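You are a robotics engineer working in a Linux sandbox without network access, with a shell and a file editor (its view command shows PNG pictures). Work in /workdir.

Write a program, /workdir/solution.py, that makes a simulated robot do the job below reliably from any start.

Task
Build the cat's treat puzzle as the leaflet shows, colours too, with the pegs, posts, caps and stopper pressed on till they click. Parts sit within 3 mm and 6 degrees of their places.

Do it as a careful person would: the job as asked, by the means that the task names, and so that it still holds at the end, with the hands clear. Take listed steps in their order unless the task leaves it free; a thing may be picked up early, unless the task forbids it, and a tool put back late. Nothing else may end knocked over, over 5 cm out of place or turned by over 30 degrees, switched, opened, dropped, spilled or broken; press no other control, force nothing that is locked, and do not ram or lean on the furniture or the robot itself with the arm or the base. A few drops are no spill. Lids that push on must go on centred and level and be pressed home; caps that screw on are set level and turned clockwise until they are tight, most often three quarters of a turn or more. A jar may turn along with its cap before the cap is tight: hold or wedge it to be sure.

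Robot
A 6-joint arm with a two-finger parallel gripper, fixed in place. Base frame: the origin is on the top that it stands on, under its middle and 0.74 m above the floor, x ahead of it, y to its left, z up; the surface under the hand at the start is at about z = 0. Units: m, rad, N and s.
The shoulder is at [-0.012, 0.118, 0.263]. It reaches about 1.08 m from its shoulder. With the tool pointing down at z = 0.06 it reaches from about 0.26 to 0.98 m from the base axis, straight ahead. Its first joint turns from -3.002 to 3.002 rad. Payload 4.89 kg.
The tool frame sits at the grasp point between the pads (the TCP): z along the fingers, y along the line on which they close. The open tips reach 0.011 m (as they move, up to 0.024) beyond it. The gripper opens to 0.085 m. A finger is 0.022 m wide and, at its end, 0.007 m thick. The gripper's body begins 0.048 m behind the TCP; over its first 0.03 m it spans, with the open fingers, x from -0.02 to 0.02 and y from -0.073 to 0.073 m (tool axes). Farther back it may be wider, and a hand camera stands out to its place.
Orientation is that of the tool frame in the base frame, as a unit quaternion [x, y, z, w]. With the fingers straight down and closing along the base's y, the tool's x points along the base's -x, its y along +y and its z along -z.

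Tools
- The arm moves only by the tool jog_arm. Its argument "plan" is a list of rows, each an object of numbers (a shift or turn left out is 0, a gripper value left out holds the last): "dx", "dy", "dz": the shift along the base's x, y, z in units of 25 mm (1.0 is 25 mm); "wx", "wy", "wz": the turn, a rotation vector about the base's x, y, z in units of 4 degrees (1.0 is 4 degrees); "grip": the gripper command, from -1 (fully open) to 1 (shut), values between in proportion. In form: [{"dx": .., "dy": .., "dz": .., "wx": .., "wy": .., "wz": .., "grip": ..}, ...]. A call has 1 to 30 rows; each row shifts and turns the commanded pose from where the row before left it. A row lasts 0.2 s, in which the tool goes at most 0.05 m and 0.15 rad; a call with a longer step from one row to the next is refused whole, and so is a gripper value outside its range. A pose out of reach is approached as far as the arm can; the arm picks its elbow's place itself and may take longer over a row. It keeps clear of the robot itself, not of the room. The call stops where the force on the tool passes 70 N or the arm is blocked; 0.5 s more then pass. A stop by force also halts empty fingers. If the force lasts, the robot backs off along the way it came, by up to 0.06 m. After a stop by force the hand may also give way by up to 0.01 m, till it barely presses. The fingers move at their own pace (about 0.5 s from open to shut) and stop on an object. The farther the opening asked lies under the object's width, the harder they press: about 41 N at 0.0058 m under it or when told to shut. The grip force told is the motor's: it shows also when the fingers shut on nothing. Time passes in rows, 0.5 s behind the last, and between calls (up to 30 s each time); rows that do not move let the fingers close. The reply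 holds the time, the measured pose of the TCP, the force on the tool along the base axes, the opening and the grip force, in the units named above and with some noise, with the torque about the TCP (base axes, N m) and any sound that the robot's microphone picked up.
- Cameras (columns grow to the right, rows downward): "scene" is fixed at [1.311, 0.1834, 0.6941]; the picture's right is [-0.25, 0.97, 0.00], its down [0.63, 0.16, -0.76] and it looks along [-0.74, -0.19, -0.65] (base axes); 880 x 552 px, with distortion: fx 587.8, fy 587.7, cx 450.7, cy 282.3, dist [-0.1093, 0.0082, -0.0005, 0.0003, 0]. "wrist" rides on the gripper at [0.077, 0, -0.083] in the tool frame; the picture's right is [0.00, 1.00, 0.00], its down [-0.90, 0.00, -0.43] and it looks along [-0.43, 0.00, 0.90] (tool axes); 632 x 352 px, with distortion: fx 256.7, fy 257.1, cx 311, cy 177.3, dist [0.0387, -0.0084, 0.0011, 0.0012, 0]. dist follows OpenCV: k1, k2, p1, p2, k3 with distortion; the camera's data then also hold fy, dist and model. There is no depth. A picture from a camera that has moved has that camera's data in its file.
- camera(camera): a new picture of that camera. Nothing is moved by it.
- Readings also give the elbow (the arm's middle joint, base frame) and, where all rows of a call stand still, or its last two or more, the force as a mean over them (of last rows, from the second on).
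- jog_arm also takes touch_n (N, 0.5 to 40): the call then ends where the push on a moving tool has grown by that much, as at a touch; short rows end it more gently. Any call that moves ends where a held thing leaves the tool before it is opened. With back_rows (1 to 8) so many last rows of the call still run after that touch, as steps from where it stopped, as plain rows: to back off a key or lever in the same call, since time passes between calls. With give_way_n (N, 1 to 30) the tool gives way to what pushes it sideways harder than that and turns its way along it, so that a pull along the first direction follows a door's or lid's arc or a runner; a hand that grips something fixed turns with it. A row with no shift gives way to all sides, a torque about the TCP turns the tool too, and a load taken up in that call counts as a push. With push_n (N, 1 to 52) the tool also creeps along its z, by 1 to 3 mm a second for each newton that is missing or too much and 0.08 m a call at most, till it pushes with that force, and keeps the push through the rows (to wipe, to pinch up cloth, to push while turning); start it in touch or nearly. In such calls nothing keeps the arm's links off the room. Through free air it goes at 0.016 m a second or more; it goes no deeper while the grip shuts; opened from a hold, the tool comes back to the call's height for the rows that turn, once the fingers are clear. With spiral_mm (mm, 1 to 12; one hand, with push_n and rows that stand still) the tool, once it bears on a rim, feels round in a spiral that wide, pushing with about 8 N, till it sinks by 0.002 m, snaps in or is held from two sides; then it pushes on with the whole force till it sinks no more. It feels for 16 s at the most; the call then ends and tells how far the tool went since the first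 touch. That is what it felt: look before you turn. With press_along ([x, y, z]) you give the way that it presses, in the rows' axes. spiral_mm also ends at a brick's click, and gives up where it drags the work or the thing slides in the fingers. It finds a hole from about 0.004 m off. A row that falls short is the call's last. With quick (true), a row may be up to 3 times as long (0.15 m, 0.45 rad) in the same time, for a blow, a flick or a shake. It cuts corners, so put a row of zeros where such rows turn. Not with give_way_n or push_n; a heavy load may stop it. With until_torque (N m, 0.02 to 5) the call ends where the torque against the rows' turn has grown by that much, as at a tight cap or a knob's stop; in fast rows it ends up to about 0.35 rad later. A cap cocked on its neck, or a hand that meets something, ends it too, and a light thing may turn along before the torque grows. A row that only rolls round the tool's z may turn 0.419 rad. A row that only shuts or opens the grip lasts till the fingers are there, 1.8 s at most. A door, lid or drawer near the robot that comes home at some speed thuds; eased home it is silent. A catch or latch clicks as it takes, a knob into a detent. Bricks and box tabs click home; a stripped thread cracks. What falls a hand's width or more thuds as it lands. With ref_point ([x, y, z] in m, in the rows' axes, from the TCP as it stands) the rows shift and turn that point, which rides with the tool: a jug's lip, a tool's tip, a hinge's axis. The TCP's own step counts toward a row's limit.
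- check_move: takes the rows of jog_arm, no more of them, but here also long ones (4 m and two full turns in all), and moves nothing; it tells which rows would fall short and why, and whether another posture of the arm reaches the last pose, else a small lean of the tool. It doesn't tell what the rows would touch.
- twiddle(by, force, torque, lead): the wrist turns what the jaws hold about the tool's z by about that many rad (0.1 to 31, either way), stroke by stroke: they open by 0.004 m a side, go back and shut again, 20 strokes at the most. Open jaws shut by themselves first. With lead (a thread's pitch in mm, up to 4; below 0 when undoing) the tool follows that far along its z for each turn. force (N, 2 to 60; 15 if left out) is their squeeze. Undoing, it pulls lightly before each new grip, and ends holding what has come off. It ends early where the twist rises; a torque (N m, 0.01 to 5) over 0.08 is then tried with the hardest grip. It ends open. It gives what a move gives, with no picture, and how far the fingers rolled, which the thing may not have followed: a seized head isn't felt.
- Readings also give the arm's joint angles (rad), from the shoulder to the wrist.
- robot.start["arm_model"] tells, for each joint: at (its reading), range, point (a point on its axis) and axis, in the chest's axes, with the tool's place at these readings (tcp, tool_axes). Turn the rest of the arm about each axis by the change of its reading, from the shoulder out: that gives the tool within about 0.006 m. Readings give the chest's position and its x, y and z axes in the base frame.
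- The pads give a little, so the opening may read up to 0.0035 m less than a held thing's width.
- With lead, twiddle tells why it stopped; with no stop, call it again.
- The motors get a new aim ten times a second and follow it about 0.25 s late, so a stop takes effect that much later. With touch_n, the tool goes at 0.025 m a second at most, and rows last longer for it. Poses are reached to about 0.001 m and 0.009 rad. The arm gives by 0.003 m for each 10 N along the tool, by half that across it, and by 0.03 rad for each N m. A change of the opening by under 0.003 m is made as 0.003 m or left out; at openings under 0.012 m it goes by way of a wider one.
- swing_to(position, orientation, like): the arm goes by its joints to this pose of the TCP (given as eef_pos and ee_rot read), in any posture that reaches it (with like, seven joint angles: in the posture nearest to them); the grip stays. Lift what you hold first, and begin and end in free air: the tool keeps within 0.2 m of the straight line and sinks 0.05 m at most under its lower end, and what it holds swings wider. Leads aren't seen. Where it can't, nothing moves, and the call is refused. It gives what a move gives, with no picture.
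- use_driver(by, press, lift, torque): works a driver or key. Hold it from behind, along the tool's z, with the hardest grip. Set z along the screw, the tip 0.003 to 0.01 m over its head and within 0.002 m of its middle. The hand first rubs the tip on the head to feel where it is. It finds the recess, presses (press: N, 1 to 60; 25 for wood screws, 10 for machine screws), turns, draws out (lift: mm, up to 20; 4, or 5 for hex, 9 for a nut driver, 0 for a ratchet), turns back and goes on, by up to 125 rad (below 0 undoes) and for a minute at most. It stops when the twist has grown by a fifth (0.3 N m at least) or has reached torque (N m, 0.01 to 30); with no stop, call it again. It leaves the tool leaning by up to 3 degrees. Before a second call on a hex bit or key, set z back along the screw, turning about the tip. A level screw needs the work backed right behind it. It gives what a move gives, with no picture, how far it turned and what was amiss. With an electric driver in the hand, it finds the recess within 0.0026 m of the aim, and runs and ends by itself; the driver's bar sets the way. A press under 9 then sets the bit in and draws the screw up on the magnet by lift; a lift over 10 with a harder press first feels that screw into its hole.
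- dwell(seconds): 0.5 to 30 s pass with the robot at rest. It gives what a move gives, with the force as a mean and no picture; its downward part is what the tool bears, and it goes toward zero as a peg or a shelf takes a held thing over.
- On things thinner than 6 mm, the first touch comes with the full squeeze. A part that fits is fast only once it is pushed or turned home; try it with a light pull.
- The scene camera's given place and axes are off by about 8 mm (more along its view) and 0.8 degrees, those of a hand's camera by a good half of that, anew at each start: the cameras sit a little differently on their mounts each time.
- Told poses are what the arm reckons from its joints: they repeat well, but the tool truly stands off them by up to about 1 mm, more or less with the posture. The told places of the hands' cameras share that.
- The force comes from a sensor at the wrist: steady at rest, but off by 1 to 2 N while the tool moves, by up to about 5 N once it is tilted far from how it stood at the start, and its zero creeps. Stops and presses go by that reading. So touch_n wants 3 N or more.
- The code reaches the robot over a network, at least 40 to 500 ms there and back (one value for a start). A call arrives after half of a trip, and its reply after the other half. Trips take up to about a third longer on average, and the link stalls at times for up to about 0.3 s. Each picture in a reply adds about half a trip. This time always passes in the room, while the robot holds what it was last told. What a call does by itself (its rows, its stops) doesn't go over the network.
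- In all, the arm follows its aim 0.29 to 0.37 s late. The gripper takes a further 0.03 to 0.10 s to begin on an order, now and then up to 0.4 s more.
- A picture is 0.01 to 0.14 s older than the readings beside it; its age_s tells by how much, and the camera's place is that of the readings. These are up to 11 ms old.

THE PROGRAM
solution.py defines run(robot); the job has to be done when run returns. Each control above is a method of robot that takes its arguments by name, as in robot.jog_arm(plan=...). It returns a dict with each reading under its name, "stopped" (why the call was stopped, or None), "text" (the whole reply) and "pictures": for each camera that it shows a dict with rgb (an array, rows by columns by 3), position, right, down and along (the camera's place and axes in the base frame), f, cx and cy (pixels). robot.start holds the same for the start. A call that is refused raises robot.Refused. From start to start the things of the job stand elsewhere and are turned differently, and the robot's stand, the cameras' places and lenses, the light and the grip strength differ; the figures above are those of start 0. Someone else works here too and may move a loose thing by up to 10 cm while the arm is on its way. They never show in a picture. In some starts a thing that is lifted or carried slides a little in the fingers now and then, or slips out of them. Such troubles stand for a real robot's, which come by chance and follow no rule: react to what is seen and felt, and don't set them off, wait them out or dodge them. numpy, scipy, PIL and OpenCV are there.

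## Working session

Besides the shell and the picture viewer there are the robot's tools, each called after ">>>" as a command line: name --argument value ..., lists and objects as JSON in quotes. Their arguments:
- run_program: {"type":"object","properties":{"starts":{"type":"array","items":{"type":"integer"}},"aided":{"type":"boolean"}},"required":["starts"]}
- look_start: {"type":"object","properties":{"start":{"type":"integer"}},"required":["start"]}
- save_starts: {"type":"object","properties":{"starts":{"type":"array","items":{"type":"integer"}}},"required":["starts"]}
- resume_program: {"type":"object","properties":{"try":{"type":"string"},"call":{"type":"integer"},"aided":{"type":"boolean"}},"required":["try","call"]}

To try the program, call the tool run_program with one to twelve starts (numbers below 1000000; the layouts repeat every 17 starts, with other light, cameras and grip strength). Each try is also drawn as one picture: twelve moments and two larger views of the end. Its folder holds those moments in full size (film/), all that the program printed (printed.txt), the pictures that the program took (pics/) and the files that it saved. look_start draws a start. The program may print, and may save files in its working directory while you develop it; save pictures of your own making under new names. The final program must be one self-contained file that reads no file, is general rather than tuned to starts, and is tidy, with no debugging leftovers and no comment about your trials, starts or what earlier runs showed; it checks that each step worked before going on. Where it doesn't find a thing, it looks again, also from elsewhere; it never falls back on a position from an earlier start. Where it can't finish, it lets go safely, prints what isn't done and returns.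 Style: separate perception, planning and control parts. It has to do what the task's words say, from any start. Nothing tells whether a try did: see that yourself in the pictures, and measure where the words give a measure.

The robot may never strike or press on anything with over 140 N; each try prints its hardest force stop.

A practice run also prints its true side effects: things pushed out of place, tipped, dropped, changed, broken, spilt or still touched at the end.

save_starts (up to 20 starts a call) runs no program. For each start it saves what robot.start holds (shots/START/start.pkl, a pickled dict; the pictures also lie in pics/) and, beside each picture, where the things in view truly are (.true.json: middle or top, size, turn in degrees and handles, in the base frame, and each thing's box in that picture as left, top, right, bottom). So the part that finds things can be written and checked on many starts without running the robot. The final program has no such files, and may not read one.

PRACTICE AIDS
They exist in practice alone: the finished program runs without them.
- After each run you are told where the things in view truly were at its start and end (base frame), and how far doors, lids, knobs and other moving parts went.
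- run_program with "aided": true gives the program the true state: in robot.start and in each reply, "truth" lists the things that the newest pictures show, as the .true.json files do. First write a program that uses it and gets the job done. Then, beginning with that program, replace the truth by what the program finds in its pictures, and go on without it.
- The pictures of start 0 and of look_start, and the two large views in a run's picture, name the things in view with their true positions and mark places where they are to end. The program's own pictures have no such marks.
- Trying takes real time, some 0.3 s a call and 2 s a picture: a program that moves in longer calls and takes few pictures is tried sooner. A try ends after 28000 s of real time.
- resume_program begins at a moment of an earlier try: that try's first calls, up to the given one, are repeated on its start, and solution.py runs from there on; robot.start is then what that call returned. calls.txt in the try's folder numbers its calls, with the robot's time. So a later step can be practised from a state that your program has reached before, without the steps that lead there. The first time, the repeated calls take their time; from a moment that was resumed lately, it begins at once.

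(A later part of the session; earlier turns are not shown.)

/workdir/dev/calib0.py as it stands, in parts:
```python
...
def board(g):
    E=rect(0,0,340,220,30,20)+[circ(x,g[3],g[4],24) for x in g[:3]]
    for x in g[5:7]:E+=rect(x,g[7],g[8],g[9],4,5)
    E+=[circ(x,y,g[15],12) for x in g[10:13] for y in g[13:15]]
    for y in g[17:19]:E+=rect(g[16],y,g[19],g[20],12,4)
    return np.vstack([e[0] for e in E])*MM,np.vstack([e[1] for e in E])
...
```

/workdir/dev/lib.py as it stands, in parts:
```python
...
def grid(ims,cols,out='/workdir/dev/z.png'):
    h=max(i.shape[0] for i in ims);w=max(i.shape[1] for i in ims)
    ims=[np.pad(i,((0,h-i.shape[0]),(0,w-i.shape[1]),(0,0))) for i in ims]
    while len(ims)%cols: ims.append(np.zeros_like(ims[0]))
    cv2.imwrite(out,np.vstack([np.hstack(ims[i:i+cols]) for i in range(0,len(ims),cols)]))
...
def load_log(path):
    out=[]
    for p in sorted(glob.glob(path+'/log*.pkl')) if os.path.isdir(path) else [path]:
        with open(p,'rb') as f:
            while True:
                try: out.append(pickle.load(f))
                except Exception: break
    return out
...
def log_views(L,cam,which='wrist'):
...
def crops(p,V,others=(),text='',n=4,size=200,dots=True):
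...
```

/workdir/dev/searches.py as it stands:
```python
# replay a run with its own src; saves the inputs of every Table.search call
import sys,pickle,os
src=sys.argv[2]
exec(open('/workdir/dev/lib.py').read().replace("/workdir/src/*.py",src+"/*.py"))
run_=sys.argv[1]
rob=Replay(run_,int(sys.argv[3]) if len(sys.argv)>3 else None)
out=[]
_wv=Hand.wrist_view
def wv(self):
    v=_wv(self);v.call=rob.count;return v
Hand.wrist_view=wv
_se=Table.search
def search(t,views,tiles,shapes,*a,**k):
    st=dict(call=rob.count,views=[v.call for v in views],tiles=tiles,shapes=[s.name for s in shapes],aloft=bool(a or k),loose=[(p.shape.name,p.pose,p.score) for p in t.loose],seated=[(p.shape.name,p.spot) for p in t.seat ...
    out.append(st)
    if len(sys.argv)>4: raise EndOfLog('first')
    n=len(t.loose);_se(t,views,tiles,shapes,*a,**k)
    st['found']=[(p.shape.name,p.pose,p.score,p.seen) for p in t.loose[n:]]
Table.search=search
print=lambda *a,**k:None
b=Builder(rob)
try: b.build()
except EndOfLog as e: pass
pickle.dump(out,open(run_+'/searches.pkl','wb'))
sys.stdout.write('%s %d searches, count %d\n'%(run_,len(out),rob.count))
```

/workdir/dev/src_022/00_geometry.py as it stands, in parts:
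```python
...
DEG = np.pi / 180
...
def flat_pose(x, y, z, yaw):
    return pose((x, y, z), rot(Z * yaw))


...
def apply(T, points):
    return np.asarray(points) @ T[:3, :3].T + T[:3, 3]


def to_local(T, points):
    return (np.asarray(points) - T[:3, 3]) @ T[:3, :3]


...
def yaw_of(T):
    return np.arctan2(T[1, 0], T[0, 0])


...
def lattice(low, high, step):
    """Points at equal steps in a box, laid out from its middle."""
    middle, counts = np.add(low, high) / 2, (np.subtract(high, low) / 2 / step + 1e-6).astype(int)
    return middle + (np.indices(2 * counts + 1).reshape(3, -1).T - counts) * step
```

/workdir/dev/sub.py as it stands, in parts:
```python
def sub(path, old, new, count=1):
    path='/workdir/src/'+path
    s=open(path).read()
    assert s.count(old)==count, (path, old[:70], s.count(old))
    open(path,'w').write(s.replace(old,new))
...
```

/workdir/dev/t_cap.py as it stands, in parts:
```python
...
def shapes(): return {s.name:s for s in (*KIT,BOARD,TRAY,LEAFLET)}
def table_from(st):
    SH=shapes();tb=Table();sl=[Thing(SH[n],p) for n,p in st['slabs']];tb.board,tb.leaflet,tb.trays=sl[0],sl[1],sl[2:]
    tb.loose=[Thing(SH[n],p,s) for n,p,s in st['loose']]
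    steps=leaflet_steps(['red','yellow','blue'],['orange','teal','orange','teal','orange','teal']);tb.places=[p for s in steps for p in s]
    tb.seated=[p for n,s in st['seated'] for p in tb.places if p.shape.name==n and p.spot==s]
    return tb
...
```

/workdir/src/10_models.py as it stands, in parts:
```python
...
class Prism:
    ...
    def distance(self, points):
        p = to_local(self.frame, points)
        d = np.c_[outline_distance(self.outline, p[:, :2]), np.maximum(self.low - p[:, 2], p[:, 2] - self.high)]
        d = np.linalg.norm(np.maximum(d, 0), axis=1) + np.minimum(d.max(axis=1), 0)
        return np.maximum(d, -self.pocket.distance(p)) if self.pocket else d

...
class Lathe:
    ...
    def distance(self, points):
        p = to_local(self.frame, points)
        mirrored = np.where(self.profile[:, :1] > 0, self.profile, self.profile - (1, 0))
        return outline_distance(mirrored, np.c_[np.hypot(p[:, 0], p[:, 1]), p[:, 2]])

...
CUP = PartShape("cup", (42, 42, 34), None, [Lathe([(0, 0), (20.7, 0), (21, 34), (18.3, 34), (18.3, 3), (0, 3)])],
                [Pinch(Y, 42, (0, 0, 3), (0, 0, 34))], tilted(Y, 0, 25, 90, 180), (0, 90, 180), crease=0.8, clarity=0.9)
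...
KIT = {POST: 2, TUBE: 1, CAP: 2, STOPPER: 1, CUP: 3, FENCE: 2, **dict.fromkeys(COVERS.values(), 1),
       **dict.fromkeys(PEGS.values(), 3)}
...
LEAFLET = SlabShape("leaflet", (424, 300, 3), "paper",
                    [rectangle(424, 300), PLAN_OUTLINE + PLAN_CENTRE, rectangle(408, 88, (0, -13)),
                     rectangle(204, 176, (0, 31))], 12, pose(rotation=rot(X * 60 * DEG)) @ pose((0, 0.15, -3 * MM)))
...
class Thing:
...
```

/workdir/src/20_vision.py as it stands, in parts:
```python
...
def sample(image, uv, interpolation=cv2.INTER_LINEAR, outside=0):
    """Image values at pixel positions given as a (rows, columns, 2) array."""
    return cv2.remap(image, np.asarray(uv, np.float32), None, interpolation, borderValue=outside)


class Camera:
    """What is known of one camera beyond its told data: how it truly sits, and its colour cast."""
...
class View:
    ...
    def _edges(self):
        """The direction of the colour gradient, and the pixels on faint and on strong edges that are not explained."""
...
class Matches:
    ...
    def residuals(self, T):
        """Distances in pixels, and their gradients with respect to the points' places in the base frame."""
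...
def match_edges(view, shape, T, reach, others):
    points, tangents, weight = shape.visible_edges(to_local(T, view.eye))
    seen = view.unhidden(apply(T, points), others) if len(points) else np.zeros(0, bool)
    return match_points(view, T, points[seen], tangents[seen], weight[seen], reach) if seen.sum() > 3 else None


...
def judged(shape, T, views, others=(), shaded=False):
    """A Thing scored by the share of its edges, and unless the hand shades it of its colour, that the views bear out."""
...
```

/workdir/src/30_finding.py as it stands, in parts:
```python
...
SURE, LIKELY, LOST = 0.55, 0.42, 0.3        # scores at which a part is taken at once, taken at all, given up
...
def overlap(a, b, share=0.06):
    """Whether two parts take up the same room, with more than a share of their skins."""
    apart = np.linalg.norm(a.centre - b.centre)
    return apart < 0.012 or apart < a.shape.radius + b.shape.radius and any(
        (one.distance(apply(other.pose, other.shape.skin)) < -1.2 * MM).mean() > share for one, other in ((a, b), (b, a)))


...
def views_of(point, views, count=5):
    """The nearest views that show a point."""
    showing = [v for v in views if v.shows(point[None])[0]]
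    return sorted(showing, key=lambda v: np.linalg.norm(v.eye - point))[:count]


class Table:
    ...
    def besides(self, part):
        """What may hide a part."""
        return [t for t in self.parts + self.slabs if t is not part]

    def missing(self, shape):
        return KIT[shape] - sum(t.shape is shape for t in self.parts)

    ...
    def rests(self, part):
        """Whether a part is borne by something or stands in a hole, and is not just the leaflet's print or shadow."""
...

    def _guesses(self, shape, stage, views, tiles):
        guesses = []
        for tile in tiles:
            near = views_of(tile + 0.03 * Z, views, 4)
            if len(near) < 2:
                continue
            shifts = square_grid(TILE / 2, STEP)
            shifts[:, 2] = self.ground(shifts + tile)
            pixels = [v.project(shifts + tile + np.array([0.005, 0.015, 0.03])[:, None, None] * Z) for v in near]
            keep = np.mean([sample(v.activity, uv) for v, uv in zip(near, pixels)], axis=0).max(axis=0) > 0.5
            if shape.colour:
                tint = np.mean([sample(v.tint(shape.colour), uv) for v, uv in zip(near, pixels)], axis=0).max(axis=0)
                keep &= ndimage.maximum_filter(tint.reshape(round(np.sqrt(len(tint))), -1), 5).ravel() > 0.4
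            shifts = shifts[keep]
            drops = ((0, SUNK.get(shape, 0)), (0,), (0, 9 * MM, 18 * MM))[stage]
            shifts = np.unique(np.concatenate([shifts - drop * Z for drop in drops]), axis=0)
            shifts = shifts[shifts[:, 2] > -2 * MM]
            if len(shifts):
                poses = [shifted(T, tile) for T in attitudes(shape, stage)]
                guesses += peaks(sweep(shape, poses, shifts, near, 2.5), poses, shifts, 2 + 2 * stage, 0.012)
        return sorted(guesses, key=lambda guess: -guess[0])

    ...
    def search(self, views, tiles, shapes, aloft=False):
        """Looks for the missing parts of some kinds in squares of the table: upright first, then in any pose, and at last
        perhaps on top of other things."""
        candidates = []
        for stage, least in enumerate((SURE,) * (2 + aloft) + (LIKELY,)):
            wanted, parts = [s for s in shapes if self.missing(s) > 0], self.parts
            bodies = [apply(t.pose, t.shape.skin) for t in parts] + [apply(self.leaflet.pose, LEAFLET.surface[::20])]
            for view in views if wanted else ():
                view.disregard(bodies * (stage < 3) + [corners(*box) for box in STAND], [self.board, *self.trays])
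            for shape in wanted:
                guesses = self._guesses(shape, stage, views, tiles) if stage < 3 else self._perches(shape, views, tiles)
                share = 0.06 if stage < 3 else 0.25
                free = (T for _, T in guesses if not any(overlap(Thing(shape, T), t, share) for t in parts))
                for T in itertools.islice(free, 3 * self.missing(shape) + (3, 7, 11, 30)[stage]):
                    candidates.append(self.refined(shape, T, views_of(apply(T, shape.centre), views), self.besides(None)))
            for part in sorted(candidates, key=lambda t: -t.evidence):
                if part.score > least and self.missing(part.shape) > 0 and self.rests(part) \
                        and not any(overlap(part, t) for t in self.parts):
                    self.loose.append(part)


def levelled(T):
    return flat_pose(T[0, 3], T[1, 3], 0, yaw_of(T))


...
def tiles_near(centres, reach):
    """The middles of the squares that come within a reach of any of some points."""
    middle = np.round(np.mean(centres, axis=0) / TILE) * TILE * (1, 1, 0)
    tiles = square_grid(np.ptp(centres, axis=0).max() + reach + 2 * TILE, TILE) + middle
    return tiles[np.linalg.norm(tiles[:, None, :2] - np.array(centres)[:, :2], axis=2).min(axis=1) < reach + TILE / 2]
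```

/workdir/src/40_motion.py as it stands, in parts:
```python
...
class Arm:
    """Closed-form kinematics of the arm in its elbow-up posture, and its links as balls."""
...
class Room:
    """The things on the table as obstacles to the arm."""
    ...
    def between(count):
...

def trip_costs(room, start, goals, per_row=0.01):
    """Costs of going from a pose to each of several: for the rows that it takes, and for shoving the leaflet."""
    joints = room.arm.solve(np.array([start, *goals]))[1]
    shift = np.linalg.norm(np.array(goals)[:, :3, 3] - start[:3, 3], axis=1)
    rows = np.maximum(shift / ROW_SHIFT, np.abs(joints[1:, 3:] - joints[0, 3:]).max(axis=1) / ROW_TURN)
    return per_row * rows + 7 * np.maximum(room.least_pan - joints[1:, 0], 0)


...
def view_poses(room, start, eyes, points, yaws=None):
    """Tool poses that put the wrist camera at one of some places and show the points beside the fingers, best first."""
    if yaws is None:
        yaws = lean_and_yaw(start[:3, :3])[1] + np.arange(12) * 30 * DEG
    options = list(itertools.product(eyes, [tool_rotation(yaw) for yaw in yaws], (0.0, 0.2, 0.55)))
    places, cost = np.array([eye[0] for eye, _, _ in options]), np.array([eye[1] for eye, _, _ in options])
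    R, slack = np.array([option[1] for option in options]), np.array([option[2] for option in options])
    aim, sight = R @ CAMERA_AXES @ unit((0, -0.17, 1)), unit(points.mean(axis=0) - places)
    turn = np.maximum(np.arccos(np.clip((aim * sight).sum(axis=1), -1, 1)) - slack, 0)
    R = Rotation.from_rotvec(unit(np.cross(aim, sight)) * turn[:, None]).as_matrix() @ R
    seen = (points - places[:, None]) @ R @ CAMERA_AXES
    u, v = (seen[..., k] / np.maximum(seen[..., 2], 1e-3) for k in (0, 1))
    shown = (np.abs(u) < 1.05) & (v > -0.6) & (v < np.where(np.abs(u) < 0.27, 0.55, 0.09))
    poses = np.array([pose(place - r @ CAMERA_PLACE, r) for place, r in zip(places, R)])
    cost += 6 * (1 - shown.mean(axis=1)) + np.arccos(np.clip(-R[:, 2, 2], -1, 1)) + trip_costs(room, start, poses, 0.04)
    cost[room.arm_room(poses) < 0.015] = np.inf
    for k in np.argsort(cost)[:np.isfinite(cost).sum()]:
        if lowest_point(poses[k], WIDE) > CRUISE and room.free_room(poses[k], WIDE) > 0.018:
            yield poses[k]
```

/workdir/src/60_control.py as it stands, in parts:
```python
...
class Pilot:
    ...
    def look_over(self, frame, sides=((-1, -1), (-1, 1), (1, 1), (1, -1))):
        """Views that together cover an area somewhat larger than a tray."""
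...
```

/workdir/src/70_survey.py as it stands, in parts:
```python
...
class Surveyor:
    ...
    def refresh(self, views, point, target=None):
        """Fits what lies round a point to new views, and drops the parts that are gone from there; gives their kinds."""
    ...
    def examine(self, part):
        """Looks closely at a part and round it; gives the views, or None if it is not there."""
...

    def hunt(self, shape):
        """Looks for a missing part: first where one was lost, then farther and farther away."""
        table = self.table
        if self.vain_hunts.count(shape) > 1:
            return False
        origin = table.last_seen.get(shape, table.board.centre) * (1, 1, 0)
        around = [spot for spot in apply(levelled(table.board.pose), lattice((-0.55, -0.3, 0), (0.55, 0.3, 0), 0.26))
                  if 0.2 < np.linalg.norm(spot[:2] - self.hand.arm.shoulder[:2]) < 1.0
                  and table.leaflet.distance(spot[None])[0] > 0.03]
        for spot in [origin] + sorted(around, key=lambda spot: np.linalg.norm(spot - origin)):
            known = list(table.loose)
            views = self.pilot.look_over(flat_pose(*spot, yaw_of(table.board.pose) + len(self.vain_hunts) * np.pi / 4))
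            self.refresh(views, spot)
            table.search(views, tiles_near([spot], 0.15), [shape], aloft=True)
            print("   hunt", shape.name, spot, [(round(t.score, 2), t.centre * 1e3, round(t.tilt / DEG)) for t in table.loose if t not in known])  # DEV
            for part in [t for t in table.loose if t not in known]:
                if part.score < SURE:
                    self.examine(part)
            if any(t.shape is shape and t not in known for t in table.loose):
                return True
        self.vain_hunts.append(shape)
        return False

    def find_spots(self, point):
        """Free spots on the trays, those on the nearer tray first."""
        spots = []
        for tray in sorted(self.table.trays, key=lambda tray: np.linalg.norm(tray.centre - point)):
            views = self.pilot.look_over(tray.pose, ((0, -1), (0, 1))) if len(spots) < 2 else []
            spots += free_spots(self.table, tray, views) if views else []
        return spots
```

```bash
cd /workdir && ls runs/*/searches.pkl | wc -l && cat > dev/t_search.py <<'EOF'
exec(open('/workdir/dev/t_cap.py').read().split("def cases")[0])
def searches(run_):
    S=pickle.load(open(run_+'/searches.pkl','rb'));L=load_log(run_)[:S[-1]['call']+1]
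    for st in S:
        cam=Camera();cam.mount,cam.gains,cam.calibrated=st['mount'],st['gains'],True
        V={v.call:v for v in log_views([x if i in st['views'] or x[0]!='camera' else ('skip',)+x[1:] for i,x in enumerate(L)],cam)}
        yield st,table_from(st),[V[c] for c in st['views']]
if __name__=='__main__' and sys.argv[0].endswith('t_search.py'):
  for run_ in sys.argv[1:]:
    for st,tb,V in searches(run_):
        n=len(tb.loose);t0=time.time();SH=shapes();tb.search(V,st['tiles'],[SH[s] for s in st['shapes']],st['aloft'])
        print(run_[5:],st['call'],'%.0fs'%(time.time()-t0),'missing',[s.name for s in KIT if tb.missing(s)])
        for p in tb.loose[n:]:
            per=[judged(p.shape,p.pose,[v],tb.besides(p)) for v in views_of(p.centre,V)]
            print('   %-12s %.2f seen %4d tilt %3d'%(p.shape.name,p.score,p.seen,p.tilt/DEG),(to_local(tb.board.pose,p.centre)*1e3).round(),' '.join('%.2f/%d'%(q.score,q.seen) for q in per))
        sys.stdout.flush()
EOF
export OMP_NUM_THREADS=1
python dev/t_search.py runs/022_start{217,26,19,204,205,211} > /tmp/s1.txt 2>&1 &
python dev/t_search.py runs/022_start{214,209} runs/021_start* > /tmp/s2.txt 2>&1; wait; head -62 /tmp/s1.txt
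```

```text
17
022_start217 41 15s missing []
   tube         0.62 seen 1043 tilt   0 [409.  30.  49.] 0.55/360 0.68/345 0.59/361
   cup          0.66 seen  714 tilt   0 [-229.   67.   35.] 0.67/159 0.54/121 0.68/149 0.66/168 0.51/164
   fence        0.79 seen  479 tilt   0 [330. -39.  25.] 0.75/124 0.71/127 0.72/101 0.76/136
   fence        0.88 seen  358 tilt   0 [333. -89.  25.] 0.87/124 0.86/154 0.70/103
   post         0.63 seen  604 tilt   0 [256.  14.  48.] 0.51/156 0.64/160 0.40/54 0.64/161 0.61/161
   cup          0.64 seen  599 tilt   0 [-331.   34.   35.] 0.70/170 0.53/168 0.55/168 0.62/128
   post         0.59 seen  603 tilt   0 [311.  17.  48.] 0.60/158 0.62/160 0.60/161 0.40/159
   blue cover   0.71 seen  389 tilt   0 [-386.  103.   31.] 0.71/91 0.70/99 0.57/116 0.64/117
   cap          0.78 seen  268 tilt   0 [351.  44.  24.] 0.69/76 0.73/75 0.70/76 0.73/64
   cap          0.80 seen  255 tilt   0 [258.  75.  24.] 0.76/67 0.68/75 0.71/64 0.72/76
   tall peg     0.77 seen  274 tilt   0 [-305.  -50.   36.] 0.70/71 0.62/71 0.67/71 0.71/70 0.54/35
   red cover    0.72 seen  276 tilt   0 [-313.  106.   31.] 0.62/98 0.80/98 0.57/104
   tall peg     0.74 seen  244 tilt   0 [-245.  -47.   36.] 0.55/35 0.49/50 0.69/67 0.61/70 0.68/70
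   yellow cover 0.65 seen  285 tilt   0 [-274.  187.   13.] 0.63/91 0.62/100 0.57/118
   short peg    0.81 seen  183 tilt   0 [-365.  -53.   26.] 0.49/54 0.69/55 0.69/56 0.71/54
   tall peg     0.80 seen  183 tilt   0 [-362. -107.   36.] 0.53/34 0.73/71 0.62/44 0.70/70
   stopper      0.80 seen  152 tilt   0 [381. 112.  19.] 0.75/55 0.64/60 0.67/61
   short peg    0.69 seen  161 tilt   0 [-242. -101.   26.] 0.51/37 0.47/55 0.53/46 0.47/55
   short peg    0.75 seen  128 tilt   0 [-303. -104.   26.] 0.53/54 0.70/54 0.45/44
   cup          0.75 seen  111 tilt  89 [ 167. -253.   20.] 0.75/111
022_start217 255 3s missing []
   cup          0.44 seen  292 tilt  68 [  80. -196.   24.] 0.68/153 0.16/151
022_start217 262 3s missing []
   cup          0.46 seen  283 tilt  70 [  -2. -132.   31.] 0.20/150 0.69/144
022_start217 298 3s missing ['cup']
022_start217 307 5s missing []
   cup          0.55 seen  372 tilt 108 [-119. -142.   22.] 0.69/155 0.05/112 0.72/129
022_start217 313 3s missing []
   cup          0.47 seen  285 tilt  51 [-264. -114.   46.] 0.72/148 0.18/149
022_start217 354 3s missing []
   cup          0.45 seen  295 tilt  56 [-341. -125.   25.] 0.12/101 0.24/84 0.76/133
022_start217 362 3s missing []
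   cup          0.47 seen  299 tilt  47 [-503. -139.   24.] 0.67/149 0.26/162
022_start217 372 3s missing []
   cup          0.72 seen  135 tilt  57 [-368. -135.   36.] 0.72/135
022_start217 399 12s missing []
   fence        0.81 seen  481 tilt   0 [330. -39.  26.] 0.73/127 0.73/124 0.75/139 0.76/126
   fence        0.87 seen  376 tilt   0 [333. -89.  26.] 0.87/128 0.88/152 0.69/120 0.64/90
   blue cover   0.67 seen  381 tilt   0 [-386.  103.   31.] 0.69/99 0.68/92 0.45/110 0.65/114
   tall peg     0.77 seen  249 tilt   0 [-305.  -50.   36.] 0.69/72 0.60/72 0.70/70 0.66/71
   tall peg     0.77 seen  224 tilt   0 [-245.  -46.   36.] 0.63/47 0.71/72 0.63/70 0.68/71
   yellow cover 0.72 seen  243 tilt   0 [-274.  187.   13.] 0.69/97 0.62/115
   tall peg     0.81 seen  190 tilt   0 [-362. -107.   36.] 0.53/37 0.73/72 0.72/69 0.65/48
   short peg    0.80 seen  184 tilt   0 [-302. -104.   26.] 0.69/56 0.58/55 0.67/54 0.52/55
   red cover    0.76 seen  185 tilt   0 [-313.  107.   31.] 0.66/98 0.77/98
   short peg    0.80 seen  161 tilt   0 [-365.  -53.   26.] 0.49/35 0.68/54 0.67/54 0.68/54
   short peg    0.73 seen  124 tilt   0 [-242. -100.   26.] 0.58/39 0.48/54 0.27/35 0.49/55
   cup          0.67 seen  288 tilt  31 [-359.  168.   24.] 0.63/163 0.65/137
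022_start26 42 13s missing []
   tube         0.69 seen 1279 tilt   0 [373. -51.  48.] 0.67/348 0.64/349 0.67/353 0.71/265
   cup          0.77 seen  764 tilt   0 [-237.  -17.   35.] 0.83/168 0.53/139 0.65/170 0.80/166 0.80/168
   cup          0.70 seen  725 tilt   0 [-311.  -20.   35.] 0.71/168 0.62/168 0.81/167 0.55/171 0.54/90
   fence        0.80 seen  523 tilt   0 [ 303. -116.   24.] 0.85/154 0.61/127 0.76/115 0.76/131
   post         0.68 seen  598 tilt   0 [235. -57.  48.] 0.64/155 0.53/53 0.58/100 0.65/175 0.68/161
   post         0.65 seen  603 tilt   0 [290. -59.  47.] 0.58/157 0.55/162 0.65/158 0.68/161
   cup          0.65 seen  592 tilt   0 [-401. -105.   35.] 0.56/170 0.64/164 0.62/128 0.64/165
   fence        0.86 seen  347 tilt   0 [ 301. -166.   24.] 0.81/133 0.84/149 0.74/89
   blue cover   0.73 seen  376 tilt   0 [-379.   77.   31.] 0.71/87 0.65/99 0.63/113 0.68/112
   yellow cover 0.71 seen  380 tilt   0 [-252.   78.   31.] 0.72/90 0.62/100 0.69/102 0.56/80 0.59/114
   cap          0.87 seen  268 tilt   0 [292.  31.  23.] 0.79/76 0.75/76 0.76/76 0.78/76
   tall peg     0.86 seen  241 tilt   0 [-308.  -93.   36.] 0.77/71 0.73/64 0.74/71 0.74/71
```

```bash
cd /workdir && python - <<'EOF'
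import re
rows=[]
for f in ('/tmp/s1.txt','/tmp/s2.txt'):
    for l in open(f):
        if not l.startswith('   '): head=l.strip(); 
        if not l.startswith('   ') and "missing []" not in l and '217' not in l: print(head)
        if not l.startswith('   '): continue
        per=[(float(a),int(b)) for a,b in re.findall(r'(\d\.\d\d)/(\d+)',l)]
        sc=sorted([a for a,b in per],reverse=True)+[0,0]
        if sc[1]<0.5 or min(a for a,b in per if b>=.5*max(b for a,b in per))<0.33: print(head[:18],l.rstrip())
EOF
```

```text
022_start217 41 15    cup          0.75 seen  111 tilt  89 [ 167. -253.   20.] 0.75/111
022_start217 255 3    cup          0.44 seen  292 tilt  68 [  80. -196.   24.] 0.68/153 0.16/151
022_start217 262 3    cup          0.46 seen  283 tilt  70 [  -2. -132.   31.] 0.20/150 0.69/144
022_start217 307 5    cup          0.55 seen  372 tilt 108 [-119. -142.   22.] 0.69/155 0.05/112 0.72/129
022_start217 313 3    cup          0.47 seen  285 tilt  51 [-264. -114.   46.] 0.72/148 0.18/149
022_start217 354 3    cup          0.45 seen  295 tilt  56 [-341. -125.   25.] 0.12/101 0.24/84 0.76/133
022_start217 362 3    cup          0.47 seen  299 tilt  47 [-503. -139.   24.] 0.67/149 0.26/162
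022_start217 372 3    cup          0.72 seen  135 tilt  57 [-368. -135.   36.] 0.72/135
022_start217 399 1    short peg    0.73 seen  124 tilt   0 [-242. -100.   26.] 0.58/39 0.48/54 0.27/35 0.49/55
022_start26 222 7s missing ['tall peg', 'short peg']
022_start19 42 15s missing ['short peg']
022_start204 40 11    short peg    0.82 seen  199 tilt   0 [-260.  -94.   26.] 0.70/48 0.54/55 0.27/35 0.67/54 0.74/51
022_start209 39 12    stopper      0.81 seen  238 tilt   0 [366. 131.  20.] 0.72/54 0.76/60 0.71/49 0.75/61 0.23/62
022_start209 39 12    tall peg     0.45 seen   79 tilt  31 [-385. -161.   24.] 0.45/79
021_start111 42 12    tall peg     0.58 seen  104 tilt  93 [-241. -193.    9.] 0.73/48 0.33/68
021_start19 42 16s missing ['short peg']
021_start21 39 20s    cup          0.42 seen  333 tilt 140 [ 580. -127.   23.] 0.14/113 0.53/114 0.50/129
021_start26 42 12s    tall peg     0.76 seen  163 tilt  93 [-241. -193.    8.] 0.77/65 0.48/54 0.42/68
021_start3 40 12s     tall peg     0.47 seen  104 tilt  66 [-298. -180.   15.] 0.54/81 0.08/35
021_start32 40 13s    tall peg     0.84 seen  274 tilt   0 [-313.  -49.   36.] 0.76/71 0.79/71 0.81/71 0.78/70 0.20/39
021_start32 40 13s    short peg    0.68 seen  127 tilt   0 [-252. -103.   26.] 0.63/38 0.20/31 0.12/41 0.64/53
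021_start37 41 12s missing ['short peg']
021_start37 41 12s    short peg    0.82 seen  171 tilt   0 [-262. -137.   26.] 0.59/37 0.54/55 0.64/39 0.57/55 0.28/31
021_start37 41 12s    red cover    0.72 seen  177 tilt   0 [-318.  174.   12.] 0.79/99
021_start38 39 10s    cup          0.61 seen  132 tilt   0 [-397.  147.   17.] 0.61/132
```

```bash
cd /workdir && cat > /tmp/p1.py <<'EOF'
exec(open('/workdir/dev/lib.py').read())
for run_ in sys.argv[1:]:
    L=load_log(run_);lo=9;out=[]
    S=pickle.load(open(run_+'/searches.pkl','rb'))[0]
    arm=Arm(L[0][2]['arm_model'],np.array(L[0][2]['chest position']))
    lp=Room(arm,[Thing(LEAFLET,S['slabs'][1][1])]).least_pan
    P=[(i,r['joint angles'][0],L[min(i+1,len(L)-1)][0],r['eef_pos'][2]) for i,(n,a,r) in enumerate(L) if isinstance(r,dict) and 'joint angles' in r]
    print(run_,'least_pan',round(lp,2))
    seg=[]
    for i,p,nx,z in P:
        if p<lp+0.05: seg.append((p,i,nx,z))
        elif seg: p,i,nx,z=min(seg);v=[s for s in seg if s[3]<.1];print('   ',i,round(p,2),nx,round(z,2),'low:',round(min(v)[0],2) if v else None);seg=[]
EOF
python /tmp/p1.py runs/022_start204 runs/021_start21 runs/022_start209 runs/021_start38
```

```text
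runs/022_start204 least_pan -0.88
    35 -0.88 camera 0.17 low: None
    229 -0.87 jog_arm 0.14 low: -0.87
    261 -0.92 jog_arm 0.06 low: -0.92
    284 -1.0 camera 0.13 low: -0.96
    319 -1.08 camera 0.14 low: -0.94
    355 -0.94 jog_arm 0.06 low: -0.94
    484 -1.15 jog_arm 0.14 low: -1.15
    515 -1.16 camera 0.13 low: -0.91
    544 -1.13 camera 0.13 low: -0.9
    579 -1.24 camera 0.13 low: -1.04
    609 -1.24 camera 0.13 low: -1.01
    637 -1.38 camera 0.13 low: -1.16
runs/021_start21 least_pan -0.9
    15 -0.87 camera 0.16 low: None
    36 -0.99 camera 0.18 low: None
    234 -0.97 camera 0.14 low: None
    243 -0.86 jog_arm 0.14 low: -0.86
    295 -1.04 jog_arm 0.14 low: -1.04
    328 -1.03 camera 0.17 low: None
    336 -1.03 camera 0.14 low: None
    344 -0.91 camera 0.13 low: None
    348 -1.12 camera 0.14 low: None
    363 -1.09 camera 0.21 low: None
    380 -1.11 camera 0.07 low: -1.11
    404 -0.98 camera 0.13 low: -0.88
    440 -1.33 camera 0.08 low: -1.33
    473 -1.33 camera 0.14 low: -1.24
    575 -1.13 camera 0.14 low: None
    597 -1.3 camera 0.07 low: -1.3
    645 -1.31 camera 0.13 low: -1.29
    702 -0.9 jog_arm 0.07 low: -0.9
    722 -0.88 jog_arm 0.1 low: -0.88
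    746 -1.07 camera 0.13 low: -1.0
    777 -1.27 camera 0.13 low: -1.13
    805 -1.17 camera 0.13 low: -1.09
runs/022_start209 least_pan -3.14
runs/021_start38 least_pan -0.92
    36 -0.99 camera 0.18 low: None
    253 -1.04 jog_arm 0.14 low: -1.04
    287 -1.14 camera 0.07 low: -1.14
    312 -1.09 camera 0.13 low: -0.88
    335 -1.33 jog_arm 0.08 low: -1.33
    361 -1.06 camera 0.13 low: -0.94
    395 -1.24 jog_arm 0.15 low: -1.24
    496 -1.22 camera 0.07 low: -1.22
    518 -1.28 jog_arm 0.07 low: -1.28
    545 -1.31 camera 0.13 low: -1.27
    590 -0.88 jog_arm 0.09 low: -0.88
    607 -1.06 camera 0.13 low: -0.88
    637 -1.0 jog_arm 0.14 low: -1.0
    669 -1.23 jog_arm 0.14 low: -1.12
    703 -1.21 camera 0.13 low: -1.09
```

```bash
cd /workdir && cat > /tmp/e8.py <<'EOF'
exec(open('/workdir/dev/sub.py').read())
f='30_finding.py'
sub(f,'''    def _guesses(self, shape, stage, views, tiles):''','''    def is_witnessed(self, part, views):
        """Whether at least two views bear a part out; chance lines can mimic one in a single view."""
        return sum(judged(part.shape, part.pose, [v], self.besides(part)).score > 0.35 for v in views_of(part.centre, views)) > 1

    def _guesses(self, shape, stage, views, tiles):''')
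sub(f,'''            for part in sorted(candidates, key=lambda t: -t.evidence):
                if part.score > least and self.missing(part.shape) > 0 and self.rests(part) \\
                        and not any(overlap(part, t) for t in self.parts):
                    self.loose.append(part)
''','''            self._admit(candidates, lambda part: part.score > least and self.is_witnessed(part, views))
        self._admit(candidates, lambda part: part.score > SURE)

    def _admit(self, candidates, is_credible):
        for part in sorted(candidates, key=lambda t: -t.evidence):
            if self.missing(part.shape) > 0 and is_credible(part) and self.rests(part) \\
                    and not any(overlap(part, t) for t in self.parts):
                self.loose.append(part)
''')
f='70_survey.py'
between(f,'''    def hunt(self, shape):''','''    def find_spots''','''    def hunt(self, shape):
        """Looks for a missing part: first where one was lost and round the trays, then farther and farther away."""
        table = self.table
        if self.vain_hunts.count(shape) > 1:
            return False
        origin = table.last_seen.get(shape, table.board.centre) * (1, 1, 0)
        around = [spot for spot in apply(levelled(table.board.pose), lattice((-0.55, -0.3, 0), (0.55, 0.3, 0), 0.26))
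                  if 0.2 < np.linalg.norm(spot[:2] - self.hand.arm.shoulder[:2]) < 1.0
                  and table.leaflet.distance(spot[None])[0] > 0.03 and np.linalg.norm(spot - origin) > 0.03]
        likely = np.array([origin] + [tray.centre for tray in table.trays])
        around.sort(key=lambda spot: np.linalg.norm(likely - spot, axis=1).min() + 0.3 * np.linalg.norm(spot - origin))
        for spot in [origin] + around:
            known = list(table.loose)
            views = self.pilot.look_over(flat_pose(*spot, yaw_of(table.board.pose) + len(self.vain_hunts) * np.pi / 4))
            self.refresh(views, spot)
            table.search(views, tiles_near([spot], 0.15), [shape], aloft=True)
            print("   hunt", shape.name, spot, [(round(t.score, 2), t.centre * 1e3, round(t.tilt / DEG)) for t in table.loose if t not in known])  # DEV
            for attempt in range(4):
                found = [t for t in table.loose if t.shape is shape and t not in known]
                if found and (attempt == 3 or self.examine(found[0])):
                    return True
        self.vain_hunts.append(shape)
        return False

''')
f='40_motion.py'
sub(f,'''def trip_costs(room, start, goals, per_row=0.01):''','''def trip_costs(room, start, goals, per_row=0.01, per_shove=7):''')
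sub(f,'''per_row * rows + 7 * np.maximum''','''per_row * rows + per_shove * np.maximum''')
sub(f,'''trip_costs(room, start, poses, 0.04)''','''trip_costs(room, start, poses, 0.04, 22)''')
EOF
python /tmp/e8.py; cat dev/sub.py; export OMP_NUM_THREADS=1
python dev/t_search.py runs/022_start{217,26,19,204,205,211} > /tmp/s1b.txt 2>&1 &
python dev/t_search.py runs/022_start{214,209} runs/021_start* > /tmp/s2b.txt 2>&1; wait
for k in 1 2; do diff <(sed -E 's/ [0-9]+s missing/ missing/' /tmp/s$k.txt | cut -c1-62 | sort) <(sed -E 's/ [0-9]+s missing/ missing/' /tmp/s${k}b.txt | cut -c1-62| sort) | grep '^[<>]'; done
```

```text
def sub(path, old, new, count=1):
    path='/workdir/src/'+path
    s=open(path).read()
    assert s.count(old)==count, (path, old[:70], s.count(old))
    open(path,'w').write(s.replace(old,new))
def between(path, start, end, new):
    path='/workdir/src/'+path
    s=open(path).read()
    assert s.count(start)==1, (path, start, s.count(start))
    i=s.index(start); j=s.index(end,i+len(start)) if end else len(s)
    open(path,'w').write(s[:i]+new+s[j:])
<    cup          0.44 seen  292 tilt  68 [  80. -196.   24.] 0.
<    cup          0.45 seen  295 tilt  56 [-341. -125.   25.] 0.
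<    cup          0.46 seen  283 tilt  70 [  -2. -132.   31.] 0.
<    cup          0.47 seen  285 tilt  51 [-264. -114.   46.] 0.
<    cup          0.47 seen  299 tilt  47 [-503. -139.   24.] 0.
>    cup          0.42 seen  285 tilt 109 [ 130. -107.   27.] 0.
>    cup          0.51 seen  175 tilt  80 [-267. -115.   20.] 0.
>    cup          0.67 seen  489 tilt  31 [-359.  168.   24.] 0.
<    cup          0.75 seen  111 tilt  89 [ 167. -253.   20.] 0.
< 022_start217 262 missing []
> 022_start217 262 missing ['cup']
< 022_start217 354 missing []
< 022_start217 362 missing []
> 022_start217 354 missing ['cup']
> 022_start217 362 missing ['cup']
<    cup          0.61 seen  132 tilt   0 [-397.  147.   17.] 0.
>    cup          0.75 seen  214 tilt 138 [ 448. -236.   25.] 0.
<    red cover    0.72 seen  177 tilt   0 [-318.  174.   12.] 0.
>    red cover    0.80 seen  100 tilt   0 [-318.  174.   12.] 0.
<    tall peg     0.45 seen   79 tilt  31 [-385. -161.   24.] 0.
<    tall peg     0.47 seen  104 tilt  66 [-298. -180.   15.] 0.
< 021_start3 40 missing []
> 021_start3 40 missing ['tall peg']
< 022_start209 39 missing []
> 022_start209 39 missing ['tall peg']
```

```bash
cd /workdir; grep -nE "cup +0\.(42|51|75|67 seen  489)" /tmp/s1b.txt /tmp/s2b.txt | grep -v "tilt   0"; grep -B22 "448. -236" /tmp/s2b.txt | grep -E "^0|cup"; grep -A25 "021_start21" /tmp/s2b.txt | grep -E "^0|cup"
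```

```text
/tmp/s1b.txt:21:   cup          0.67 seen  489 tilt  31 [-359.  168.   24.] 0.66/116 0.53/163 0.67/150 0.67/96
/tmp/s1b.txt:23:   cup          0.42 seen  285 tilt 109 [ 130. -107.   27.] 0.23/68 0.43/95 0.43/144
/tmp/s1b.txt:29:   cup          0.51 seen  175 tilt  80 [-267. -115.   20.] 0.36/73 0.54/114
/tmp/s2b.txt:124:   cup          0.42 seen  333 tilt 140 [ 580. -127.   23.] 0.14/113 0.53/114 0.50/129
/tmp/s2b.txt:227:   cup          0.75 seen  214 tilt 138 [ 448. -236.   25.] 0.81/153 0.48/72
021_start38 39 18s missing []
   cup          0.80 seen  788 tilt   0 [-246.  -10.   35.] 0.67/168 0.83/170 0.65/165 0.79/168 0.82/163
   cup          0.73 seen  718 tilt   0 [-320.   -6.   35.] 0.76/170 0.66/166 0.60/166 0.78/168
   cup          0.75 seen  214 tilt 138 [ 448. -236.   25.] 0.81/153 0.48/72
021_start21 39 21s missing []
   cup          0.81 seen  636 tilt   0 [-247.   -9.   35.] 0.68/170 0.82/168 0.81/170 0.76/163
   cup          0.77 seen  645 tilt   0 [-320.   -5.   35.] 0.80/170 0.72/171 0.65/169 0.75/169
   cup          0.42 seen  333 tilt 140 [ 580. -127.   23.] 0.14/113 0.53/114 0.50/129
021_start26 42 12s missing []
   cup          0.77 seen  760 tilt   0 [-238.  -17.   35.] 0.83/167 0.63/169 0.51/140 0.82/163 0.82/167
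   cup          0.69 seen  721 tilt   0 [-311.  -19.   35.] 0.70/168 0.65/167 0.82/167 0.53/167 0.49/90
```

```bash
cd /workdir && sed -n 140,175p src/20_vision.py; cat > /tmp/t_align.py <<'EOF'
exec(open('/workdir/dev/t_search.py').read().split("if __name__")[0])
def alignment(part,views,others):
    good=tot=0
    for v in views_of(part.centre,views):
        m=match_edges(v,part.shape,part.pose,2,others)
        if m:
            ang=sample(v._edges()[0].astype(np.float32),m.target[None],cv2.INTER_NEAREST)[0]
            w=m.weight*m.strength*np.exp(-m.residuals(part.pose)[0]**2/1.28)
            good+=w@(np.abs(np.cos(ang-np.arctan2(m.normal[:,1],m.normal[:,0])))>np.cos(25*DEG));tot+=w.sum()
    return good/max(tot,1e-6)
for run_ in sys.argv[1:]:
    for st,tb,V in searches(run_):
        n=len(tb.loose);SH=shapes();tb.is_witnessed=lambda *a:True;tb.search(V,st['tiles'],[SH[s] for s in st['shapes']],st['aloft'])
        for p in tb.loose[n:]:
            print('%.2f'%alignment(p,V,tb.besides(p)),run_[5:],st['call'],'%-12s %.2f seen %4d tilt %3d'%(p.shape.name,p.score,p.seen,p.tilt/DEG),(to_local(tb.board.pose,p.centre)*1e3).round(),flush=True)
EOF
export OMP_NUM_THREADS=1
python /tmp/t_align.py runs/022_start{217,26,19,204,205,211} > /tmp/s1c.txt 2>&1 &
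python /tmp/t_align.py runs/022_start{214,209} runs/021_start* > /tmp/s2c.txt 2>&1; wait; cat /tmp/s1c.txt /tmp/s2c.txt | sort -n | head -30; cat /tmp/s1c.txt /tmp/s2c.txt | wc -l
```

```text
    @property
    def searched(self):
        return (self.open_area > 0) & (self.explained[0] == 0)

    def tint(self, name):
        """The likeness to a colour, neutral where something else is in the way."""
        return self.cached("tint", lambda: np.where(self.searched, self.colour(name), np.float32(UNSEEN)), name)

    def _edges(self):
        """The direction of the colour gradient, and the pixels on faint and on strong edges that are not explained."""
        def make():
            lab = cv2.GaussianBlur(self.lab, (0, 0), 0.7)
            gx, gy = (cv2.Sobel(lab, cv2.CV_32F, a, 1 - a) / 8 for a in (1, 0))
            xx, yy, xy = (gx * gx).sum(axis=2), (gy * gy).sum(axis=2), (gx * gy).sum(axis=2)
            angle = 0.5 * np.arctan2(2 * xy, xx - yy)
            strength = np.sqrt(xx + yy) / (lab[..., 0] + 20) * 1e4
            dx, dy = ((strength * f(angle)).astype(np.int16) for f in (np.cos, np.sin))
            return angle.astype(np.float16), [cv2.Canny(dx, dy, t * 0.6, t, L2gradient=True) > 0 for t in (170, 450)]
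        angle, levels = self.cached("edges", make)
        return angle.astype(np.float32), [level & self.searched & (self.explained[1] == 0) for level in levels]

    def edge_maps(self, blur):
        """For each edge direction, how near each pixel is to such an edge; the maps are stacked downward."""
        def make():
            (angle, levels), maps = self._edges(), []
            falling = (np.exp(-(np.arange(256) / 8 / blur) ** 2 / 2) * 127).astype(np.uint8)
            for k in range(EDGE_BINS):
                alike = np.cos(2 * (angle - k * np.pi / EDGE_BINS)) > np.cos(2 * 15 * DEG)
                near = [cv2.distanceTransform((~(level & alike)).astype(np.uint8), cv2.DIST_L2, 3) for level in levels]
                evidence = sum(cv2.LUT(cv2.convertScaleAbs(d, alpha=8), falling) for d in near)
                maps.append(np.where(self.searched, evidence, np.uint8(UNSEEN * 255)))
            return np.vstack(maps)
        return self.cached("maps", make, blur)

    @property
    def activity(self):
0.69 021_start3 40 tall peg     0.47 seen  104 tilt  66 [-298. -180.   15.]
0.70 022_start26 222 short peg    0.76 seen  208 tilt  89 [-348. -193.    9.]
0.72 022_start26 42 short peg    0.77 seen  159 tilt  90 [-348. -193.    9.]
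0.73 021_start3 40 short peg    0.76 seen   92 tilt  89 [-401.  136.   10.]
0.73 021_start32 40 short peg    0.71 seen  161 tilt  90 [-236. -157.    9.]
0.73 021_start38 39 short peg    0.67 seen  203 tilt  90 [-330. -172.    9.]
0.74 021_start21 39 short peg    0.80 seen  199 tilt  90 [-427. -171.    8.]
0.74 021_start26 42 short peg    0.77 seen  165 tilt  90 [-348. -192.    9.]
0.75 021_start111 42 short peg    0.74 seen  116 tilt  90 [-348. -193.    9.]
0.75 021_start38 39 short peg    0.80 seen  191 tilt  89 [-426. -172.    9.]
0.75 022_start211 43 short peg    0.70 seen  194 tilt  90 [-226. -161.    9.]
0.75 022_start214 40 short peg    0.72 seen  141 tilt  89 [-198. -159.    9.]
0.75 022_start217 354 cup          0.45 seen  295 tilt  56 [-341. -125.   25.]
0.76 021_start26 42 tall peg     0.76 seen  163 tilt  93 [-241. -193.    8.]
0.76 022_start217 313 cup          0.47 seen  285 tilt  51 [-264. -114.   46.]
0.77 021_start21 39 short peg    0.74 seen  164 tilt  90 [-331. -171.    8.]
0.77 022_start217 41 post         0.59 seen  603 tilt   0 [311.  17.  48.]
0.77 022_start26 42 tall peg     0.77 seen  167 tilt  93 [-241. -193.    8.]
0.78 022_start211 43 short peg    0.72 seen  231 tilt  89 [-318. -165.    9.]
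0.78 022_start214 40 tube         0.67 seen 1363 tilt   0 [391.   6.  49.]
0.79 021_start17 40 blue cover   0.77 seen  247 tilt   0 [-378.  183.   13.]
0.79 022_start204 40 blue cover   0.75 seen  231 tilt   0 [-379.  183.   13.]
0.79 022_start209 39 post         0.69 seen  601 tilt   0 [301.  33.  50.]
0.80 021_start19 42 post         0.66 seen  603 tilt   0 [280. -50.  48.]
0.80 021_start26 42 tube         0.68 seen 1287 tilt   0 [373. -51.  48.]
0.80 021_start32 40 tube         0.82 seen 1353 tilt   0 [381.   4.  49.]
0.80 021_start37 41 tube         0.71 seen 1483 tilt   0 [356. -40.  50.]
0.80 022_start204 40 tube         0.77 seen 1191 tilt   0 [380.  14.  50.]
0.80 022_start205 43 tube         0.74 seen 1023 tilt   0 [397.  16.  49.]
0.80 022_start209 39 short peg    0.75 seen  186 tilt  90 [-209. -157.    8.]
370
```

```bash
cd /workdir && cat /tmp/s1c.txt /tmp/s2c.txt | grep cup | sort -n | head -16; cat > /tmp/t_ph.py <<'EOF'
exec(open('/workdir/dev/t_search.py').read().split("if __name__")[0])
ims=[]
for run_,calls in (('runs/022_start217',(41,307,372)),('runs/021_start38',(39,))):
    for st,tb,V in searches(run_):
        if st['call'] not in calls: continue
        n=len(tb.loose);SH=shapes()
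        if '217' in run_: tb.is_witnessed=lambda *a:True
        tb.search(V,st['tiles'],[SH[s] for s in st['shapes']],st['aloft'])
        for p in tb.loose[n:]:
            if p.shape is CUP and p.tilt>.7: ims+=crops(p,V,tb.besides(p),'%.2f'%p.score,n=3,size=260)
grid(ims,3)
EOF
export OMP_NUM_THREADS=1; python /tmp/t_ph.py
```

```text
0.75 022_start217 354 cup          0.45 seen  295 tilt  56 [-341. -125.   25.]
0.76 022_start217 313 cup          0.47 seen  285 tilt  51 [-264. -114.   46.]
0.81 022_start217 255 cup          0.44 seen  292 tilt  68 [  80. -196.   24.]
0.83 021_start38 39 cup          0.61 seen  132 tilt   0 [-397.  147.   17.]
0.85 022_start214 40 cup          0.64 seen  389 tilt  89 [-302. -167.   21.]
0.86 022_start217 262 cup          0.46 seen  283 tilt  70 [  -2. -132.   31.]
0.88 022_start204 40 cup          0.77 seen  633 tilt   0 [-396.   31.   34.]
0.88 022_start217 362 cup          0.47 seen  299 tilt  47 [-503. -139.   24.]
0.89 021_start111 42 cup          0.60 seen  590 tilt   0 [-401. -106.   35.]
0.89 021_start17 40 cup          0.64 seen  632 tilt   0 [-396.   30.   34.]
0.89 021_start26 42 cup          0.66 seen  590 tilt   0 [-401. -105.   35.]
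0.89 021_start37 41 cup          0.67 seen  636 tilt   0 [-324.  -76.   35.]
0.89 022_start26 42 cup          0.65 seen  592 tilt   0 [-401. -105.   35.]
0.90 021_start17 40 cup          0.74 seen  479 tilt   0 [-234.   41.   35.]
0.91 021_start19 42 cup          0.67 seen  632 tilt   0 [-394.  -11.   35.]
0.91 021_start3 40 cup          0.64 seen  635 tilt   0 [-390.   12.   36.]
```

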